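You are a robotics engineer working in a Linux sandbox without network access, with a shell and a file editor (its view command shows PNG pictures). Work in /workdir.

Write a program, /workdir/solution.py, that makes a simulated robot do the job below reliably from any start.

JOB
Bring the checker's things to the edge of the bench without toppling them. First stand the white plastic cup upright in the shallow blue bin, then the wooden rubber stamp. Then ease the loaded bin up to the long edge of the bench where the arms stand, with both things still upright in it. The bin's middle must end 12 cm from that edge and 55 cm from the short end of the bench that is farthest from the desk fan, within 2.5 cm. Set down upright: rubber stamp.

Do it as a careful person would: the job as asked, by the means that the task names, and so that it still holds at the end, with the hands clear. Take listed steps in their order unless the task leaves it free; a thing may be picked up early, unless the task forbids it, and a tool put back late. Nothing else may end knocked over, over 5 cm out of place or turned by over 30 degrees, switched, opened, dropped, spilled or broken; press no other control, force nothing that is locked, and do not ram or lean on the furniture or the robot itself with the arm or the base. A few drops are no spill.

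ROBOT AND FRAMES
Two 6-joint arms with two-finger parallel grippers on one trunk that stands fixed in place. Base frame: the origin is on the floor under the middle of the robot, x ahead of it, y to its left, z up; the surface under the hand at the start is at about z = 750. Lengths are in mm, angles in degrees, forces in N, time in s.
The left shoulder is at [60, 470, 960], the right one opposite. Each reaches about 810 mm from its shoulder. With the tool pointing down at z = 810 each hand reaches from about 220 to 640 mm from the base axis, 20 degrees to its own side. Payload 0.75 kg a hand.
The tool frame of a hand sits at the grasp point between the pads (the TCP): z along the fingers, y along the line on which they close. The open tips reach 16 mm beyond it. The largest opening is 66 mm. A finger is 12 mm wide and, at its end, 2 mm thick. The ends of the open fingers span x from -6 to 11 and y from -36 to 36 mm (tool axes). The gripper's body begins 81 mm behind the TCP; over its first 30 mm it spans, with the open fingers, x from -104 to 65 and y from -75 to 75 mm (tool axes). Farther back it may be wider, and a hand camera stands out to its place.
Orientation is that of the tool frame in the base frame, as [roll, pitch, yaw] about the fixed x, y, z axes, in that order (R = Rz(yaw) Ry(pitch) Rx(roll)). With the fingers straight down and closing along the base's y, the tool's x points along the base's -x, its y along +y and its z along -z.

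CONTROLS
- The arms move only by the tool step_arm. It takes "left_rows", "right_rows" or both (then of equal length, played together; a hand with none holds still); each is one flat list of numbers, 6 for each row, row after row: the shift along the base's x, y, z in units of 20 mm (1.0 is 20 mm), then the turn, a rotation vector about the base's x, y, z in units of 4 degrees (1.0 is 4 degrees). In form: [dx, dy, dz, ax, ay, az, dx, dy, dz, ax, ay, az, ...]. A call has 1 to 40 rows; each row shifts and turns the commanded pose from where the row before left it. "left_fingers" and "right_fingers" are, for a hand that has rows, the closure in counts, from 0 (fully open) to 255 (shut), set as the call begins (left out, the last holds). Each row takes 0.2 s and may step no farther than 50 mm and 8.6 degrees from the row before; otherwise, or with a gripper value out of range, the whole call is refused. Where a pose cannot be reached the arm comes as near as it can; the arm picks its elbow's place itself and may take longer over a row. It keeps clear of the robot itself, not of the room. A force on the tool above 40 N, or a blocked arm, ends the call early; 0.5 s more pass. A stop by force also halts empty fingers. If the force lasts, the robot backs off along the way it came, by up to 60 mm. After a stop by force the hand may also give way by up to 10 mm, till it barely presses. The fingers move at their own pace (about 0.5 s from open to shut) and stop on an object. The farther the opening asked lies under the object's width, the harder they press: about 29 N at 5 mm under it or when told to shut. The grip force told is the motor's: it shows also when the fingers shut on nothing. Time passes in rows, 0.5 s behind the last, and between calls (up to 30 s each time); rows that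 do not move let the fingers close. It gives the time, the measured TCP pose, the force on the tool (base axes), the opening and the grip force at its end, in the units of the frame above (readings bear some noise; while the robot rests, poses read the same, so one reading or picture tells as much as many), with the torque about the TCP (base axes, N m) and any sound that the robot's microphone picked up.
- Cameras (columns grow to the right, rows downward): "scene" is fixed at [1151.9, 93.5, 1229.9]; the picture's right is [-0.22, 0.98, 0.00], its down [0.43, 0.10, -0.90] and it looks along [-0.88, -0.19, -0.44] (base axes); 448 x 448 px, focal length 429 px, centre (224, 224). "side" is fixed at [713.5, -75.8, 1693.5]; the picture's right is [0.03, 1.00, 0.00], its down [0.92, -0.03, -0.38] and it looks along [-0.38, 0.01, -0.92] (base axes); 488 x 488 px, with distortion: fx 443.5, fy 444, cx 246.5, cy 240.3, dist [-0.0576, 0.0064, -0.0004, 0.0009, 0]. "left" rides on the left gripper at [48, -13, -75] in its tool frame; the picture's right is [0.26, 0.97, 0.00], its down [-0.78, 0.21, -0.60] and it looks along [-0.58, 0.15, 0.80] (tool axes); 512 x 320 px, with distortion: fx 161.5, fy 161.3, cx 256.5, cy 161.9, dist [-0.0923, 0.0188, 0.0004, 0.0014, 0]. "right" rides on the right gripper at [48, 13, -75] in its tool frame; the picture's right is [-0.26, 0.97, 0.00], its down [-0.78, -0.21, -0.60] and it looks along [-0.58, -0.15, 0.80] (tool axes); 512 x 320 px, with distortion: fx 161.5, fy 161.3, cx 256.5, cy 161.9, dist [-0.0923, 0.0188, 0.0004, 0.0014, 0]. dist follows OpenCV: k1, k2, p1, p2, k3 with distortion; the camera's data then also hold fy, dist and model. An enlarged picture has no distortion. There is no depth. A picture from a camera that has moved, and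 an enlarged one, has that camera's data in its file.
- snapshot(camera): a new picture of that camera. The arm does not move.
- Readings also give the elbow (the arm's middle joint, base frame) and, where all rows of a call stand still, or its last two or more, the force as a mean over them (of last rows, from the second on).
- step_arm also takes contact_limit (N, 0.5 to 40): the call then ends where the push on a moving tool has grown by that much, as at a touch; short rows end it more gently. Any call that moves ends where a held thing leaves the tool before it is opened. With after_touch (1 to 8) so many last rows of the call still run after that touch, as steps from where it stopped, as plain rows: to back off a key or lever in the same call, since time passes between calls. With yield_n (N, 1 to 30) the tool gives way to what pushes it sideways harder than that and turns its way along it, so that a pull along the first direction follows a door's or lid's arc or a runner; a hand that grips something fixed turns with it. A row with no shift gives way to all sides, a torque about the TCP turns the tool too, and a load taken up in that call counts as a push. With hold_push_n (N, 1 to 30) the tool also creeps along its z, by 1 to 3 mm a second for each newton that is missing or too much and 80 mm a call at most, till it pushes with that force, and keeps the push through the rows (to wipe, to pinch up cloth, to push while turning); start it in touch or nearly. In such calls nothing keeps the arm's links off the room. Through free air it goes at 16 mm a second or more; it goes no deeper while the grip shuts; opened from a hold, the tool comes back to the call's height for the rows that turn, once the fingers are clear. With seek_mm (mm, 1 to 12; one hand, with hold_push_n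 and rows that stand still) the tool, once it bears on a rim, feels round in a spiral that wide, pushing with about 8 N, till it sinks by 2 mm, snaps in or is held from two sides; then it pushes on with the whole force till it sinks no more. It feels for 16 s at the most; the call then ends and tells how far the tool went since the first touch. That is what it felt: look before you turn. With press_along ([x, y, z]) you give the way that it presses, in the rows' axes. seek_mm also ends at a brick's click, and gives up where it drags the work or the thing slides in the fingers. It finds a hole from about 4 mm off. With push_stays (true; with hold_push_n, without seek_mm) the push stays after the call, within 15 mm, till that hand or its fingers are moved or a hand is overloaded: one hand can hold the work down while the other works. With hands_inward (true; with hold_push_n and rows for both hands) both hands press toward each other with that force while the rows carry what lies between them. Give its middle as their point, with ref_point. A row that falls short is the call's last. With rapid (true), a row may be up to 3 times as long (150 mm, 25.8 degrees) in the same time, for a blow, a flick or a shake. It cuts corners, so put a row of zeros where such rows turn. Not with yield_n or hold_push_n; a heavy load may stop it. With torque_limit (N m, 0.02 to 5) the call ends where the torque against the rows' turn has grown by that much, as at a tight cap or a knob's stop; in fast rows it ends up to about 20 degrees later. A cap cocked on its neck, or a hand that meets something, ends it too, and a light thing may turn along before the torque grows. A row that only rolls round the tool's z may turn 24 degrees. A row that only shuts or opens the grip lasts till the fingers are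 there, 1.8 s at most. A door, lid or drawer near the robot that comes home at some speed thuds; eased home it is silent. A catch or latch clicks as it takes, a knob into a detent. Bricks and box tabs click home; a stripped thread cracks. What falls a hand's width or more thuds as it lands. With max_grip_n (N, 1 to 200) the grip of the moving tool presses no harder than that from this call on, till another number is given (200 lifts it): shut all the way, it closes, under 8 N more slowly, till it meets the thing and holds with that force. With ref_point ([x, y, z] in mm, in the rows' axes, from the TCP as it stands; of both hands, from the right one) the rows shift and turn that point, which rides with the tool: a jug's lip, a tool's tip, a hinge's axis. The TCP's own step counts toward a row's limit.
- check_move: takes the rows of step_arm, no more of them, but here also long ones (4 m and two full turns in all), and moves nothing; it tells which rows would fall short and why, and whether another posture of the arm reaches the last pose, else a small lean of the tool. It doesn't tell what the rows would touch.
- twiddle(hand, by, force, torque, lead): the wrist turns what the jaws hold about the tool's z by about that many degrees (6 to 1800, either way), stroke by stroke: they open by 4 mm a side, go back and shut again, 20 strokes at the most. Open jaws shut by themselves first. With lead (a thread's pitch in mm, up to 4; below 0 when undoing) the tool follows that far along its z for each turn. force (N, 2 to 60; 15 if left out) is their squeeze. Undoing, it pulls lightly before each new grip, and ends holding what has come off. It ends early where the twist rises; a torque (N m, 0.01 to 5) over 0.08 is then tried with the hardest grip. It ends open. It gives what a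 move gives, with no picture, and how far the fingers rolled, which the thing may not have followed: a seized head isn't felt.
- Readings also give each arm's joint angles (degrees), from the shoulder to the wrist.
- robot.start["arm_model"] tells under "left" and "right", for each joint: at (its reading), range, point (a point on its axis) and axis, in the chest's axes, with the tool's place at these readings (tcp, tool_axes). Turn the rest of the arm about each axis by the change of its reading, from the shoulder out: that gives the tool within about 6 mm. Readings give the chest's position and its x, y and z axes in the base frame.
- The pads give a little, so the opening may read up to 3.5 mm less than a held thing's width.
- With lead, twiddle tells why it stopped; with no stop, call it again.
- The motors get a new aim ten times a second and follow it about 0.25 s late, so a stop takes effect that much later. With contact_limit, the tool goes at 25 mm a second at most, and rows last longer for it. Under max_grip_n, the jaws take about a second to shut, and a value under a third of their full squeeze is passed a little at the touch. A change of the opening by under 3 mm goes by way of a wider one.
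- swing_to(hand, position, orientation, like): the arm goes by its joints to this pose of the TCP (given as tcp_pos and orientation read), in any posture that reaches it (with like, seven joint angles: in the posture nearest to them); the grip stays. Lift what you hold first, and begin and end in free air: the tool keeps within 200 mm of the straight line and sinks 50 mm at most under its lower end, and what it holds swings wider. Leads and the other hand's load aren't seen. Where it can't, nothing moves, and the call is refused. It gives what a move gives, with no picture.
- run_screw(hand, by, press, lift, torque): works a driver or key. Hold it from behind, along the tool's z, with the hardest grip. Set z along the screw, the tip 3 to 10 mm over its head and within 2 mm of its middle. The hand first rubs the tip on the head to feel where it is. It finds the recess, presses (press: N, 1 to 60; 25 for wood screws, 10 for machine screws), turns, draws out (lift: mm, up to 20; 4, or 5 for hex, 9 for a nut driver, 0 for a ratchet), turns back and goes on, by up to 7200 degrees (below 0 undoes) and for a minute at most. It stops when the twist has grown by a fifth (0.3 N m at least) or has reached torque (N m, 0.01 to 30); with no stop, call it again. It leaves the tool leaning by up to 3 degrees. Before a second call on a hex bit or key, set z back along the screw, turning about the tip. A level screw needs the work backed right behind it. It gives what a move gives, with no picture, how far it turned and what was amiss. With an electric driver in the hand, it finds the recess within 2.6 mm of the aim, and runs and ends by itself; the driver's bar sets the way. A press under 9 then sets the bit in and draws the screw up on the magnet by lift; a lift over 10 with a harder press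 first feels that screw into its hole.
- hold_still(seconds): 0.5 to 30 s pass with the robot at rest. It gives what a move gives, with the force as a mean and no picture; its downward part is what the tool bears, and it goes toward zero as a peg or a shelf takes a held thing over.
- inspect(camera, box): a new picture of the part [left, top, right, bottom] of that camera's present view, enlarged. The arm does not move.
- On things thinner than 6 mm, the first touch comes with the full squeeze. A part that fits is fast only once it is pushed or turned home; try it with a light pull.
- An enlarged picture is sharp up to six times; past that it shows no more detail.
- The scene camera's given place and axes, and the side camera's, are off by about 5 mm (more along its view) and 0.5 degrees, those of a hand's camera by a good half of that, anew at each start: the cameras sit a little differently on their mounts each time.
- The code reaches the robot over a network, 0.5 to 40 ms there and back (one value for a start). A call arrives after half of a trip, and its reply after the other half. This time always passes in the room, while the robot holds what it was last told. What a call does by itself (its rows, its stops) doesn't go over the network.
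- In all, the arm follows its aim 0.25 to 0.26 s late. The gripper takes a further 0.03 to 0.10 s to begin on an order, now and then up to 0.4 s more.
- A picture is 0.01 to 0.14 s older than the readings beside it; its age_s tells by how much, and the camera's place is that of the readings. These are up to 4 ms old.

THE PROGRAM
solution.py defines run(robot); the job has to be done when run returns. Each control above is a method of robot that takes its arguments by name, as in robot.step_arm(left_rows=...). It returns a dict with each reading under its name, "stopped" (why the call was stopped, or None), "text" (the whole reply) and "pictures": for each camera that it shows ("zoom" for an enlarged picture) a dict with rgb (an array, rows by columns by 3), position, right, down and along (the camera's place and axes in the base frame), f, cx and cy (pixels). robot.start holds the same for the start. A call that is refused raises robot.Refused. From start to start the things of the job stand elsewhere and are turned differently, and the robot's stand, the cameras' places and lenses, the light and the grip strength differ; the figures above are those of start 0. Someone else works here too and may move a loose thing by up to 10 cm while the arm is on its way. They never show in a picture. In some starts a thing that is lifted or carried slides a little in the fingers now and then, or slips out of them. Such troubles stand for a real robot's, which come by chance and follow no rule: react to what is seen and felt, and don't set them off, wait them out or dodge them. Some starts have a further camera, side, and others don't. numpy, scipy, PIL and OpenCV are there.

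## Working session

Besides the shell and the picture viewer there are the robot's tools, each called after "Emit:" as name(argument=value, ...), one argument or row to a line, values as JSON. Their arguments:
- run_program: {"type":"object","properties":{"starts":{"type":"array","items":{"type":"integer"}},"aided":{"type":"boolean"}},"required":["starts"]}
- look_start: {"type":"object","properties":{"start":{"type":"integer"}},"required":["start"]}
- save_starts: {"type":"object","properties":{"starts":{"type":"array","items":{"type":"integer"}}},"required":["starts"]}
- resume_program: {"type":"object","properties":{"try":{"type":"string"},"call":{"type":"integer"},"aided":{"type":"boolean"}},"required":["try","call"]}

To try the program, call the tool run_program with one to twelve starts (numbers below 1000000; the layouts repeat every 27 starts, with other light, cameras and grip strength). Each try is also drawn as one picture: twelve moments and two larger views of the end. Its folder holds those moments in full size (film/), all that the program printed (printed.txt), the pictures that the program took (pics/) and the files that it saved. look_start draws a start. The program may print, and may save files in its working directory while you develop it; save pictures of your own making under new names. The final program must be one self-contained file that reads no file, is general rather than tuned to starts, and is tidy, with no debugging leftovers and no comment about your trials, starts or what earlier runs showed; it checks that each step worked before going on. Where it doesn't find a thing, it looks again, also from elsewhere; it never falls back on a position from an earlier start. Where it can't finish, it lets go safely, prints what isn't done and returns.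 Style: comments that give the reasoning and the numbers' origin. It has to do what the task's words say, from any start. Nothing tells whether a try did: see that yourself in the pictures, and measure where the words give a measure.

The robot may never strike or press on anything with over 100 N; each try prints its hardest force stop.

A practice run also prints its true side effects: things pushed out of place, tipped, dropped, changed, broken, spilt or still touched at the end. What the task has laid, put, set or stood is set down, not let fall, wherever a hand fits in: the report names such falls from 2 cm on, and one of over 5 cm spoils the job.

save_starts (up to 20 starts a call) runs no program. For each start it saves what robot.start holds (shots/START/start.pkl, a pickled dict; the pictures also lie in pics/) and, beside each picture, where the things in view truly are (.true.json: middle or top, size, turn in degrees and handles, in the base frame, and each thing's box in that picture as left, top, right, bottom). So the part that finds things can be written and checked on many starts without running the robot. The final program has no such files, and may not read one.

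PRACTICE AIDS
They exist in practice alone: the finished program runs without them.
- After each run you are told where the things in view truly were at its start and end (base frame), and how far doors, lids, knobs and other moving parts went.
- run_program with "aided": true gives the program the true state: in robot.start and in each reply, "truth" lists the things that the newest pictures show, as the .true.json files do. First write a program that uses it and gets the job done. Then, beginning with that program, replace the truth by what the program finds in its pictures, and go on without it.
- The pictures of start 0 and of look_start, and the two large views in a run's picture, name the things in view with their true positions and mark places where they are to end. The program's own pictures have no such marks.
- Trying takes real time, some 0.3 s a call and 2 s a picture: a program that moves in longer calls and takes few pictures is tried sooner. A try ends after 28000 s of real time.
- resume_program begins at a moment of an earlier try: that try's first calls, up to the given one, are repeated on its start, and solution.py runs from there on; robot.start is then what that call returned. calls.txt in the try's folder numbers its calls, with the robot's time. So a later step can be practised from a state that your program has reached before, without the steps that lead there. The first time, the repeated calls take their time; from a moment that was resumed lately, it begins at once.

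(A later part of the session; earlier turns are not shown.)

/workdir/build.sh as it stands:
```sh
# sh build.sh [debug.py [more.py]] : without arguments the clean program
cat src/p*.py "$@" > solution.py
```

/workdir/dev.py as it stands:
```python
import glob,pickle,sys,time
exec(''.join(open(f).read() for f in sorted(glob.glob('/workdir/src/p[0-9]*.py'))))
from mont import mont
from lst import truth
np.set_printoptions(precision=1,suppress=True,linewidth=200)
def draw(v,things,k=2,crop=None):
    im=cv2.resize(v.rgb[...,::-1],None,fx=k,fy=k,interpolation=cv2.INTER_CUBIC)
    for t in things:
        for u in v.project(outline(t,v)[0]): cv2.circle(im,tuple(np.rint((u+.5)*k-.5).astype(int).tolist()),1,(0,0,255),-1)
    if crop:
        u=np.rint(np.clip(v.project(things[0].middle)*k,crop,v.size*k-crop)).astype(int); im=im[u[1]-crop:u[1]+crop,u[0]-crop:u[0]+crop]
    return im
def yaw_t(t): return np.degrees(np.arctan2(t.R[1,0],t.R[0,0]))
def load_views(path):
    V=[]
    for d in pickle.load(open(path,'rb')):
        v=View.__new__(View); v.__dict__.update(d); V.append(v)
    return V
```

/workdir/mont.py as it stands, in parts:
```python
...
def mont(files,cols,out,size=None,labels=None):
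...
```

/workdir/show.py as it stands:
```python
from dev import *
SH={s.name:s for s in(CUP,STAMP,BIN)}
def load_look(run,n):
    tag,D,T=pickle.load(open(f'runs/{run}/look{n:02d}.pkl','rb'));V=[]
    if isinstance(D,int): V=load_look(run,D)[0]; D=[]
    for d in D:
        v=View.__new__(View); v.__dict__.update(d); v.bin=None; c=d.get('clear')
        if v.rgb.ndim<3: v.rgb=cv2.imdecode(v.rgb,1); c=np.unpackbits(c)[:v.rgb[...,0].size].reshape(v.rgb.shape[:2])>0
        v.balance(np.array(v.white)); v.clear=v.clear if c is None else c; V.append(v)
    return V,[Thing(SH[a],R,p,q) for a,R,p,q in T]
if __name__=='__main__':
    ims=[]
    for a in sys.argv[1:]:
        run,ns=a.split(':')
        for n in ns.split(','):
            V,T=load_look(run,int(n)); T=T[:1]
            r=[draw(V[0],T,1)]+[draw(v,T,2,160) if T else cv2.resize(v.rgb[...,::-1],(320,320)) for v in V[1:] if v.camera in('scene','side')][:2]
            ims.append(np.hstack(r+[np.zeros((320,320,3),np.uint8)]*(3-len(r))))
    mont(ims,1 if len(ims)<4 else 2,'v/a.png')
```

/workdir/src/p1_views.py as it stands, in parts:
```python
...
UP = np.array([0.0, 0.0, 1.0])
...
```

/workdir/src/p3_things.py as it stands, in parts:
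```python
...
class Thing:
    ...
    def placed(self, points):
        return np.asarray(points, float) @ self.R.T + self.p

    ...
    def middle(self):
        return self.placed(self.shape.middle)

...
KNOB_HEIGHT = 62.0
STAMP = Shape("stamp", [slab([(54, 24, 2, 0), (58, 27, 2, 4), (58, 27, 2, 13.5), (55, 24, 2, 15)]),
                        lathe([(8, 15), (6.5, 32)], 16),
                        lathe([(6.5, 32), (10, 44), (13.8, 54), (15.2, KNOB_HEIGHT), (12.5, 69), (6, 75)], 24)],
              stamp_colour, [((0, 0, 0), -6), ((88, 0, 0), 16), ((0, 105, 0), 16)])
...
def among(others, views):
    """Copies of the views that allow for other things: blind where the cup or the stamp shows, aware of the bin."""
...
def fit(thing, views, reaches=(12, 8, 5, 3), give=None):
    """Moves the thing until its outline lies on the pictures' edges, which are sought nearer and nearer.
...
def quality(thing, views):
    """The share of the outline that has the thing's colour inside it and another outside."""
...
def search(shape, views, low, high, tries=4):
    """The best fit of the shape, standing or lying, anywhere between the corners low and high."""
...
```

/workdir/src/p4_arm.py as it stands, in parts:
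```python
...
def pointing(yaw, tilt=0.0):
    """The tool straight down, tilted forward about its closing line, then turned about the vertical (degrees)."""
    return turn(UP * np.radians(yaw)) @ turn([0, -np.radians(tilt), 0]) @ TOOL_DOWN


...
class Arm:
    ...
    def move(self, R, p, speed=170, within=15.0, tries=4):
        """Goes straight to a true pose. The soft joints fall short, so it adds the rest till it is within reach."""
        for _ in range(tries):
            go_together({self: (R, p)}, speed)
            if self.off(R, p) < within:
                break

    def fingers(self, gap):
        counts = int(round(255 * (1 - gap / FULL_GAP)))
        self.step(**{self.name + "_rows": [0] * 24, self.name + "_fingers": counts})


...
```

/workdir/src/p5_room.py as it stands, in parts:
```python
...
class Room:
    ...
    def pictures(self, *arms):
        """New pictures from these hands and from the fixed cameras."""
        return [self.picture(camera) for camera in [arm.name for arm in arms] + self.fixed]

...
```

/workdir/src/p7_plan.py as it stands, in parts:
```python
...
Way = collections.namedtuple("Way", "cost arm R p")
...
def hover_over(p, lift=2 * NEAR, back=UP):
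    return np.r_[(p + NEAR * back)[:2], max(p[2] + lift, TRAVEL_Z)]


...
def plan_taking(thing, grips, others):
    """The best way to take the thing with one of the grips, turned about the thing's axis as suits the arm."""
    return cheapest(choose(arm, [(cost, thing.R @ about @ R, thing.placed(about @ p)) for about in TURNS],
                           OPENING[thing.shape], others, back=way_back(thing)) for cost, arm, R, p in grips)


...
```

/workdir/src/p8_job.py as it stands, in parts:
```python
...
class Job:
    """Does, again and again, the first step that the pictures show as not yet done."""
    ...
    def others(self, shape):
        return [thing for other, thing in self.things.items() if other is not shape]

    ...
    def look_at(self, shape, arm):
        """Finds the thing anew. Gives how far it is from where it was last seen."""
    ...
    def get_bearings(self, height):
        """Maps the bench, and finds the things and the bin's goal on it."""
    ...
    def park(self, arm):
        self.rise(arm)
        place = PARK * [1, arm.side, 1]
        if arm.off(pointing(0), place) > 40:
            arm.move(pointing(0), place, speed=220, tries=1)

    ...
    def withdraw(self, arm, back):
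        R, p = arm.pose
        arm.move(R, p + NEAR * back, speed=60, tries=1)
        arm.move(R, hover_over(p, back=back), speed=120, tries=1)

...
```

```bash
cd /workdir && sed -n '92,117p' runs/011_start46/log.txt | cut -c1-200; python3 show.py 011_start46:25,26,27
```

```text
 220 look 23 ok stamp [335.9  49.3 750. ] tilt 0.0 yaw 13.7 q 0.78;
 220 way cost 1.1 right [336.8  50.7 807.3] yaw 59 tilt 20 
 223  move left [ 310.  560. 1060.] [ 0.9 -6.2 23.5] [-0.  -2.2 -0.3]
 229  move right [336.8  50.7 900. ] [-2.6  1.   0.2] [-0.2 -0.1  0.1]
 230  reg right [ 1.7 -0.8  0.9] [0.1 0.1 0.1]
 233 look 24 ok stamp [336.6  49.9 750. ] tilt 0.0 yaw 14.5 q 0.79;
 235  move right [337.5  51.3 843.3] [ 0.7 -0.7  0.5] [ 0.2 -0.1  0.1]
 236  reg right [-0.1 -0.5 -0.8] [-0.1  0.   0.2]
 239 look 25 ok stamp [336.7  50.4 750. ] tilt 0.0 yaw 15.0 q 0.83;
 244  move right [337.5  51.8 807.3] [-1.5 -0.7 -3.4] [-0.4  0.2  0. ]
 245  reg right [ 0.7 -0.3  0.6] [0.1 0.1 0.1]
 247 look 26 ok stamp [336.8  50.7 750. ] tilt 0.0 yaw 15.1 q 0.84;
 251  move right [337.7  52.2 807.3] [ 1.3  0.6 -0.8] [ 0.2 -0.1  0. ]
 254 take True 28.0 24.9
 257  move right [338.3  51.4 831.2] [ 0.8  0.6 -0.9] [-0.4  0.1 -0. ]
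 258  reg right [ 0.6 -0.4  0. ] [0.1 0.1 0.1]
 259 look 27 hand stamp [338.4  50.3 760.5] tilt 2.4 yaw 15.3 q 0.84;
 259   held [25.1 -0.2 65.1] [-16.9   0.4 -54.8] gap 28.0 low 759.29
 262  move right [338.3  51.4 939.6] [1.6 6.8 0.1] [ 0.3 -0.   0.3]
 264 STOPPED stopped in row 6 (right hand): the held thing left the tool; the commanded pose is now the measured one 0.2
 264 TROUBLE a move was stopped: stopped in row 6 (right hand): the held thing left the tool; the commanded pose is now the measured one
 268  move right [397.3  15.4 988.8] [-0.1 -0.4 -5.2] [-0.5  0.3  0.1]
 269  move right [ 397.3   15.4 1024.8] [ 0.  -0.6  8.4] [ 0.5 -0.3 -0.3]
 272  reg left [ 0.3  0.3 -0.2] [-0.   0.2  0. ]
 273  reg right [-0.1 -0.1 -0.7] [-0.1 -0.1 -0.2]
 276 look 28 ok bin [ 545.7 -152.2  750. ] tilt 0.0 yaw -0.4 q 0.66;
```

View /workdir/v/a.png

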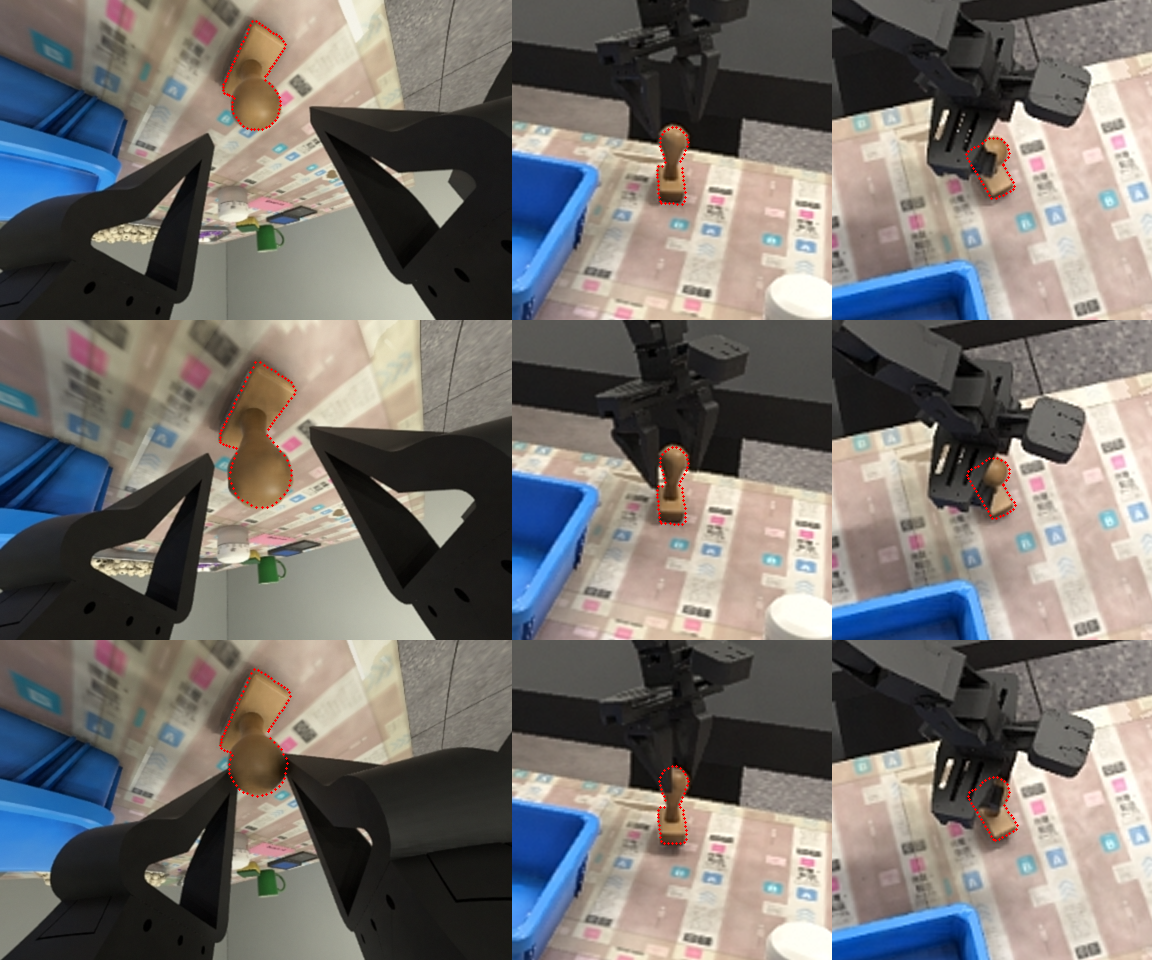

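```bash
cd /workdir && cp -r src old/src_ctx4 && cat > x_pad.py <<'EOF'

def run(robot):
    job = Job(robot)
    job.get_bearings(1080)
    arm = job.room.arms['left']
    th = job.things[STAMP]
    w = plan_taking(th, [Way(0, arm, pointing(0), (KNOB_HEIGHT-5)*UP)], job.others(STAMP))
    R = w.R
    job.park(job.room.arms['right'])
    arm.fingers(50)
    arm.move(R, hover_over(w.p), within=5)
    job.look_at(STAMP, arm)
    for z in (-5, -20, -28):
        for x in (0, -4, -7, -10, -13, 4, 7, 10, 13):
            knob = job.things[STAMP].placed(KNOB_HEIGHT*UP)
            arm.move(R, knob - R @ [x, 0, z], 50, 1.0)
            job.look_at(STAMP, arm)
            Rn, pn = arm.pose
            before = (job.things[STAMP].placed(KNOB_HEIGHT*UP) - pn) @ Rn
            robot.step_arm(left_rows=[0]*6, max_grip_n=200)
            arm.fingers(0)
            g = arm.gap
            views = job.room.pictures(arm)
            t = fit(job.things[STAMP], among(job.others(STAMP), views), (8,5,3,3), np.diag([5,5,2,.1,.1,.1]))
            Rn, pn = arm.pose
            after = (t.placed(KNOB_HEIGHT*UP) - pn) @ Rn
            print(z, x, before, 'gap', g, after, 'tilt %.1f' % t.tilt, flush=True)
            arm.fingers(50)
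            job.look_at(STAMP, arm)
    job.withdraw(arm, UP)
EOF
sh build.sh debug.py x_pad.py
```

```text
(no output)
```

Emit:
run_program(
  starts=[19],
)

```text
start 19: the program ran to its end; ended at 321 s after 442 calls; force stops 0; side effects: none; picture: runs/012_start19/film.png
truly, at the start (base frame, mm): reject cup middle [304.0, -274.0, 800.0], turned 156.0 degrees; shallow blue bin top [550.0, -155.0, 754.0], turned -180.0 degrees; rubber stamp middle [433.0, 211.0, 788.0], turned 43.0 degrees; shallow bin middle [550.0, -155.0, 789.0], turned -180.0 degrees; bare bench strip top [370.0, -150.0, 750.0], turned 90.0 degrees; dial middle [555.0, 200.0, 798.0], turned to 0.0 degrees (shut 0.0, open 355.0); clockwork timer middle [555.0, 200.0, 767.0], turned -110.0 degrees; nozzle cap middle [635.0, -415.0, 838.0], turned 65.0 degrees; fresh glue bottle middle [635.0, -415.0, 798.0], turned 65.0 degrees; batch card middle [570.0, 340.0, 751.0], turned 94.0 degrees
truly, at the end (base frame, mm): reject cup middle [304.0, -274.0, 800.0], turned 156.0 degrees; shallow blue bin top [550.0, -155.0, 754.0], turned -180.0 degrees; rubber stamp middle [432.0, 220.0, 788.0], turned 58.0 degrees; shallow bin middle [550.0, -155.0, 789.0], turned -180.0 degrees; bare bench strip top [370.0, -150.0, 750.0], turned 90.0 degrees; dial middle [555.0, 200.0, 798.0], turned to 0.0 degrees (shut 0.0, open 355.0); clockwork timer middle [555.0, 200.0, 767.0], turned -110.0 degrees; batch card middle [570.0, 340.0, 751.0], turned 94.0 degrees; ink pad middle [595.0, 485.0, 758.0], turned 90.0 degrees; sponge middle [725.0, 400.0, 766.0]; plastic flower middle [816.0, 240.0, 752.0], turned 12.0 degrees; plastic flower middle [836.0, 247.0, 752.0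], turned -35.0 degrees; bench scale tare button middle [579.0, -695.0, 769.0], slid to -0.0 (shut 0.0, open 2.0); nozzle cap middle [635.0, -415.0, 838.0], turned 65.0 degrees; plastic flower middle [852.0, 243.0, 752.0], turned -82.0 degrees; plain toy head middle [858.0, 106.0, 779.0], turned -61.0 degrees
truly, parts that move: dial turns from 0 (shut) to 355 (open) degrees: 0 at the start, 0 to 0 on the way, 0 at the end; bench scale tare button slides from 0 (shut) to 2 (open) mm: -0 at the start, -0 to -0 on the way, -0 at the end
-5 0 [-0.7 -0.9 -6.2] gap 27.6 [-1.9  0.3 -6.6] tilt 1.4
-5 -4 [-5.5 -0.8 -6.8] gap 27.9 [-6.2  0.2 -5.8] tilt 1.4
-5 -7 [-7.5 -1.2 -4. ] gap 28.1 [-7.7  0.1 -3.5] tilt 0.8
-5 -10 [-10.1  -0.7  -5.9] gap 26.0 [-10.5   0.7  -5.6] tilt 1.2
-5 -13 [-13.5  -0.2  -5.7] gap 20.9 [-17.4   0.2  -5.3] tilt 1.3
-5 4 [ 4.5  0.3 -5.4] gap 28.6 [ 4.   0.6 -5.6] tilt 1.3
-5 7 [ 7.9  0.3 -4.6] gap 28.7 [ 8.2  0.3 -4.2] tilt 0.9
-5 10 [10.1 -0.1 -4.9] gap 27.8 [10.1  0.3 -5.5] tilt 0.8
-5 13 [13.5 -0.1 -4.6] gap 26.1 [14.1  0.2 -4.6] tilt 0.3
-20 0 [ -2.2  -0.4 -24. ] gap 24.0 [ -2.5  -0.5 -23.6] tilt 1.1
-20 -4 [ -4.8   0.1 -20.2] gap 24.9 [ -5.8   0.6 -20.2] tilt 0.7
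-20 -7 [ -6.4   0.3 -17.4] gap 26.0 [ -5.9   0.3 -16.8] tilt 0.8
-20 -10 [-11.1  -0.7 -20. ] gap 24.6 [-11.2   0.5 -19.7] tilt 0.8
-20 -13 [-14.    0.4 -21.3] gap 22.6 [-13.8   0.8 -20.6] tilt 0.4
-20 4 [  4.6  -0.2 -20.1] gap 24.7 [  4.4   0.  -20.4] tilt 1.4
-20 7 [  8.7   0.7 -18.7] gap 25.1 [  7.7   0.5 -19.1] tilt 1.2
-20 10 [ 10.    0.1 -19.8] gap 25.0 [  9.3   0.7 -19.9] tilt 1.5
-20 13 [ 13.3  -0.  -19.3] gap 23.8 [ 12.4   1.3 -20.8] tilt 1.4
-28 0 [  4.1   0.1 -29.2] gap 22.7 [  3.7  -0.6 -29.2] tilt 1.4
-28 -4 [  1.5  -0.3 -29.6] gap 22.0 [  1.4  -0.4 -29.1] tilt 1.1
-28 -7 [ -5.4   0.5 -28.3] gap 23.1 [ -6.4   0.3 -27.9] tilt 0.6
-28 -10 [-10.1   0.5 -27.3] gap 23.3 [-10.5   0.5 -26.7] tilt 0.3
-28 -13 [-14.5   0.5 -27.8] gap 22.9 [-13.9   1.1 -26.8] tilt 0.1
-28 4 [  4.5  -0.8 -27.2] gap 23.5 [  4.6  -1.4 -27.4] tilt 1.8
-28 7 [  7.6   0.4 -27.9] gap 23.1 [  8.1  -0.3 -28. ] tilt 1.0
-28 10 [  9.8  -0.4 -27.8] gap 22.9 [  9.5  -0.7 -28.8] tilt 1.3
-28 13 [ 12.7   0.2 -28. ] gap 23.4 [ 12.4  -0.4 -28.2] tilt 0.9
```

```bash
cd /workdir && cat > t30.py <<'EOF'
from show import *
V,T=load_look('011_start46',int(sys.argv[1]))
others=T[1:]
W=among(others,V)
f=search(STAMP,W,T[0].middle[:2]-160,T[0].middle[:2]+160)
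for t in f[:6]: print(t.middle,'tilt %.0f'%t.tilt,t.R[:,2],'q %.2f'%t.quality,[round(quality(t,[v]),2) for v in W])
ims=[draw(v,f[:1],4,200) for v in V[:8]]
mont(ims,4,'v/a.png')
EOF
python3 t30.py 33
```

```text
[379.3  69.6 764.6] tilt 88 [-0.2  1.   0. ] q 0.63 [np.float64(0.63), np.float64(0.57), np.float64(0.66), np.float64(0.64), np.float64(0.67), np.float32(0.0), np.float64(0.65), np.float64(0.63)]
[374.3  74.8 787.5] tilt 0 [0. 0. 1.] q 0.37 [np.float64(0.44), np.float64(0.33), np.float64(0.22), np.float64(0.39), np.float64(0.73), np.float32(0.0), np.float64(0.23), np.float64(0.39)]
[388.2  65.  771.8] tilt 105 [ 0.5 -0.9 -0.3] q 0.35 [np.float64(0.41), np.float64(0.25), np.float64(0.33), np.float64(0.33), np.float64(0.56), np.float32(0.0), np.float64(0.34), np.float64(0.32)]
[349.6  71.1 764.6] tilt 88 [-1.  -0.2  0. ] q 0.33 [np.float64(0.31), np.float64(0.33), np.float64(0.28), np.float64(0.34), np.float32(0.58), np.float32(0.0), np.float64(0.28), np.float64(0.34)]
[371.8  59.8 787.5] tilt 0 [0. 0. 1.] q 0.30 [np.float64(0.35), np.float64(0.49), np.float64(0.15), np.float64(0.29), np.float32(0.36), np.float32(0.0), np.float64(0.16), np.float64(0.3)]
[407.1  83.1 764.6] tilt 88 [1.  0.3 0. ] q 0.29 [np.float64(0.29), np.float64(0.33), np.float64(0.31), np.float64(0.33), np.float64(0.2), np.float32(0.0), np.float64(0.32), np.float64(0.33)]
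```

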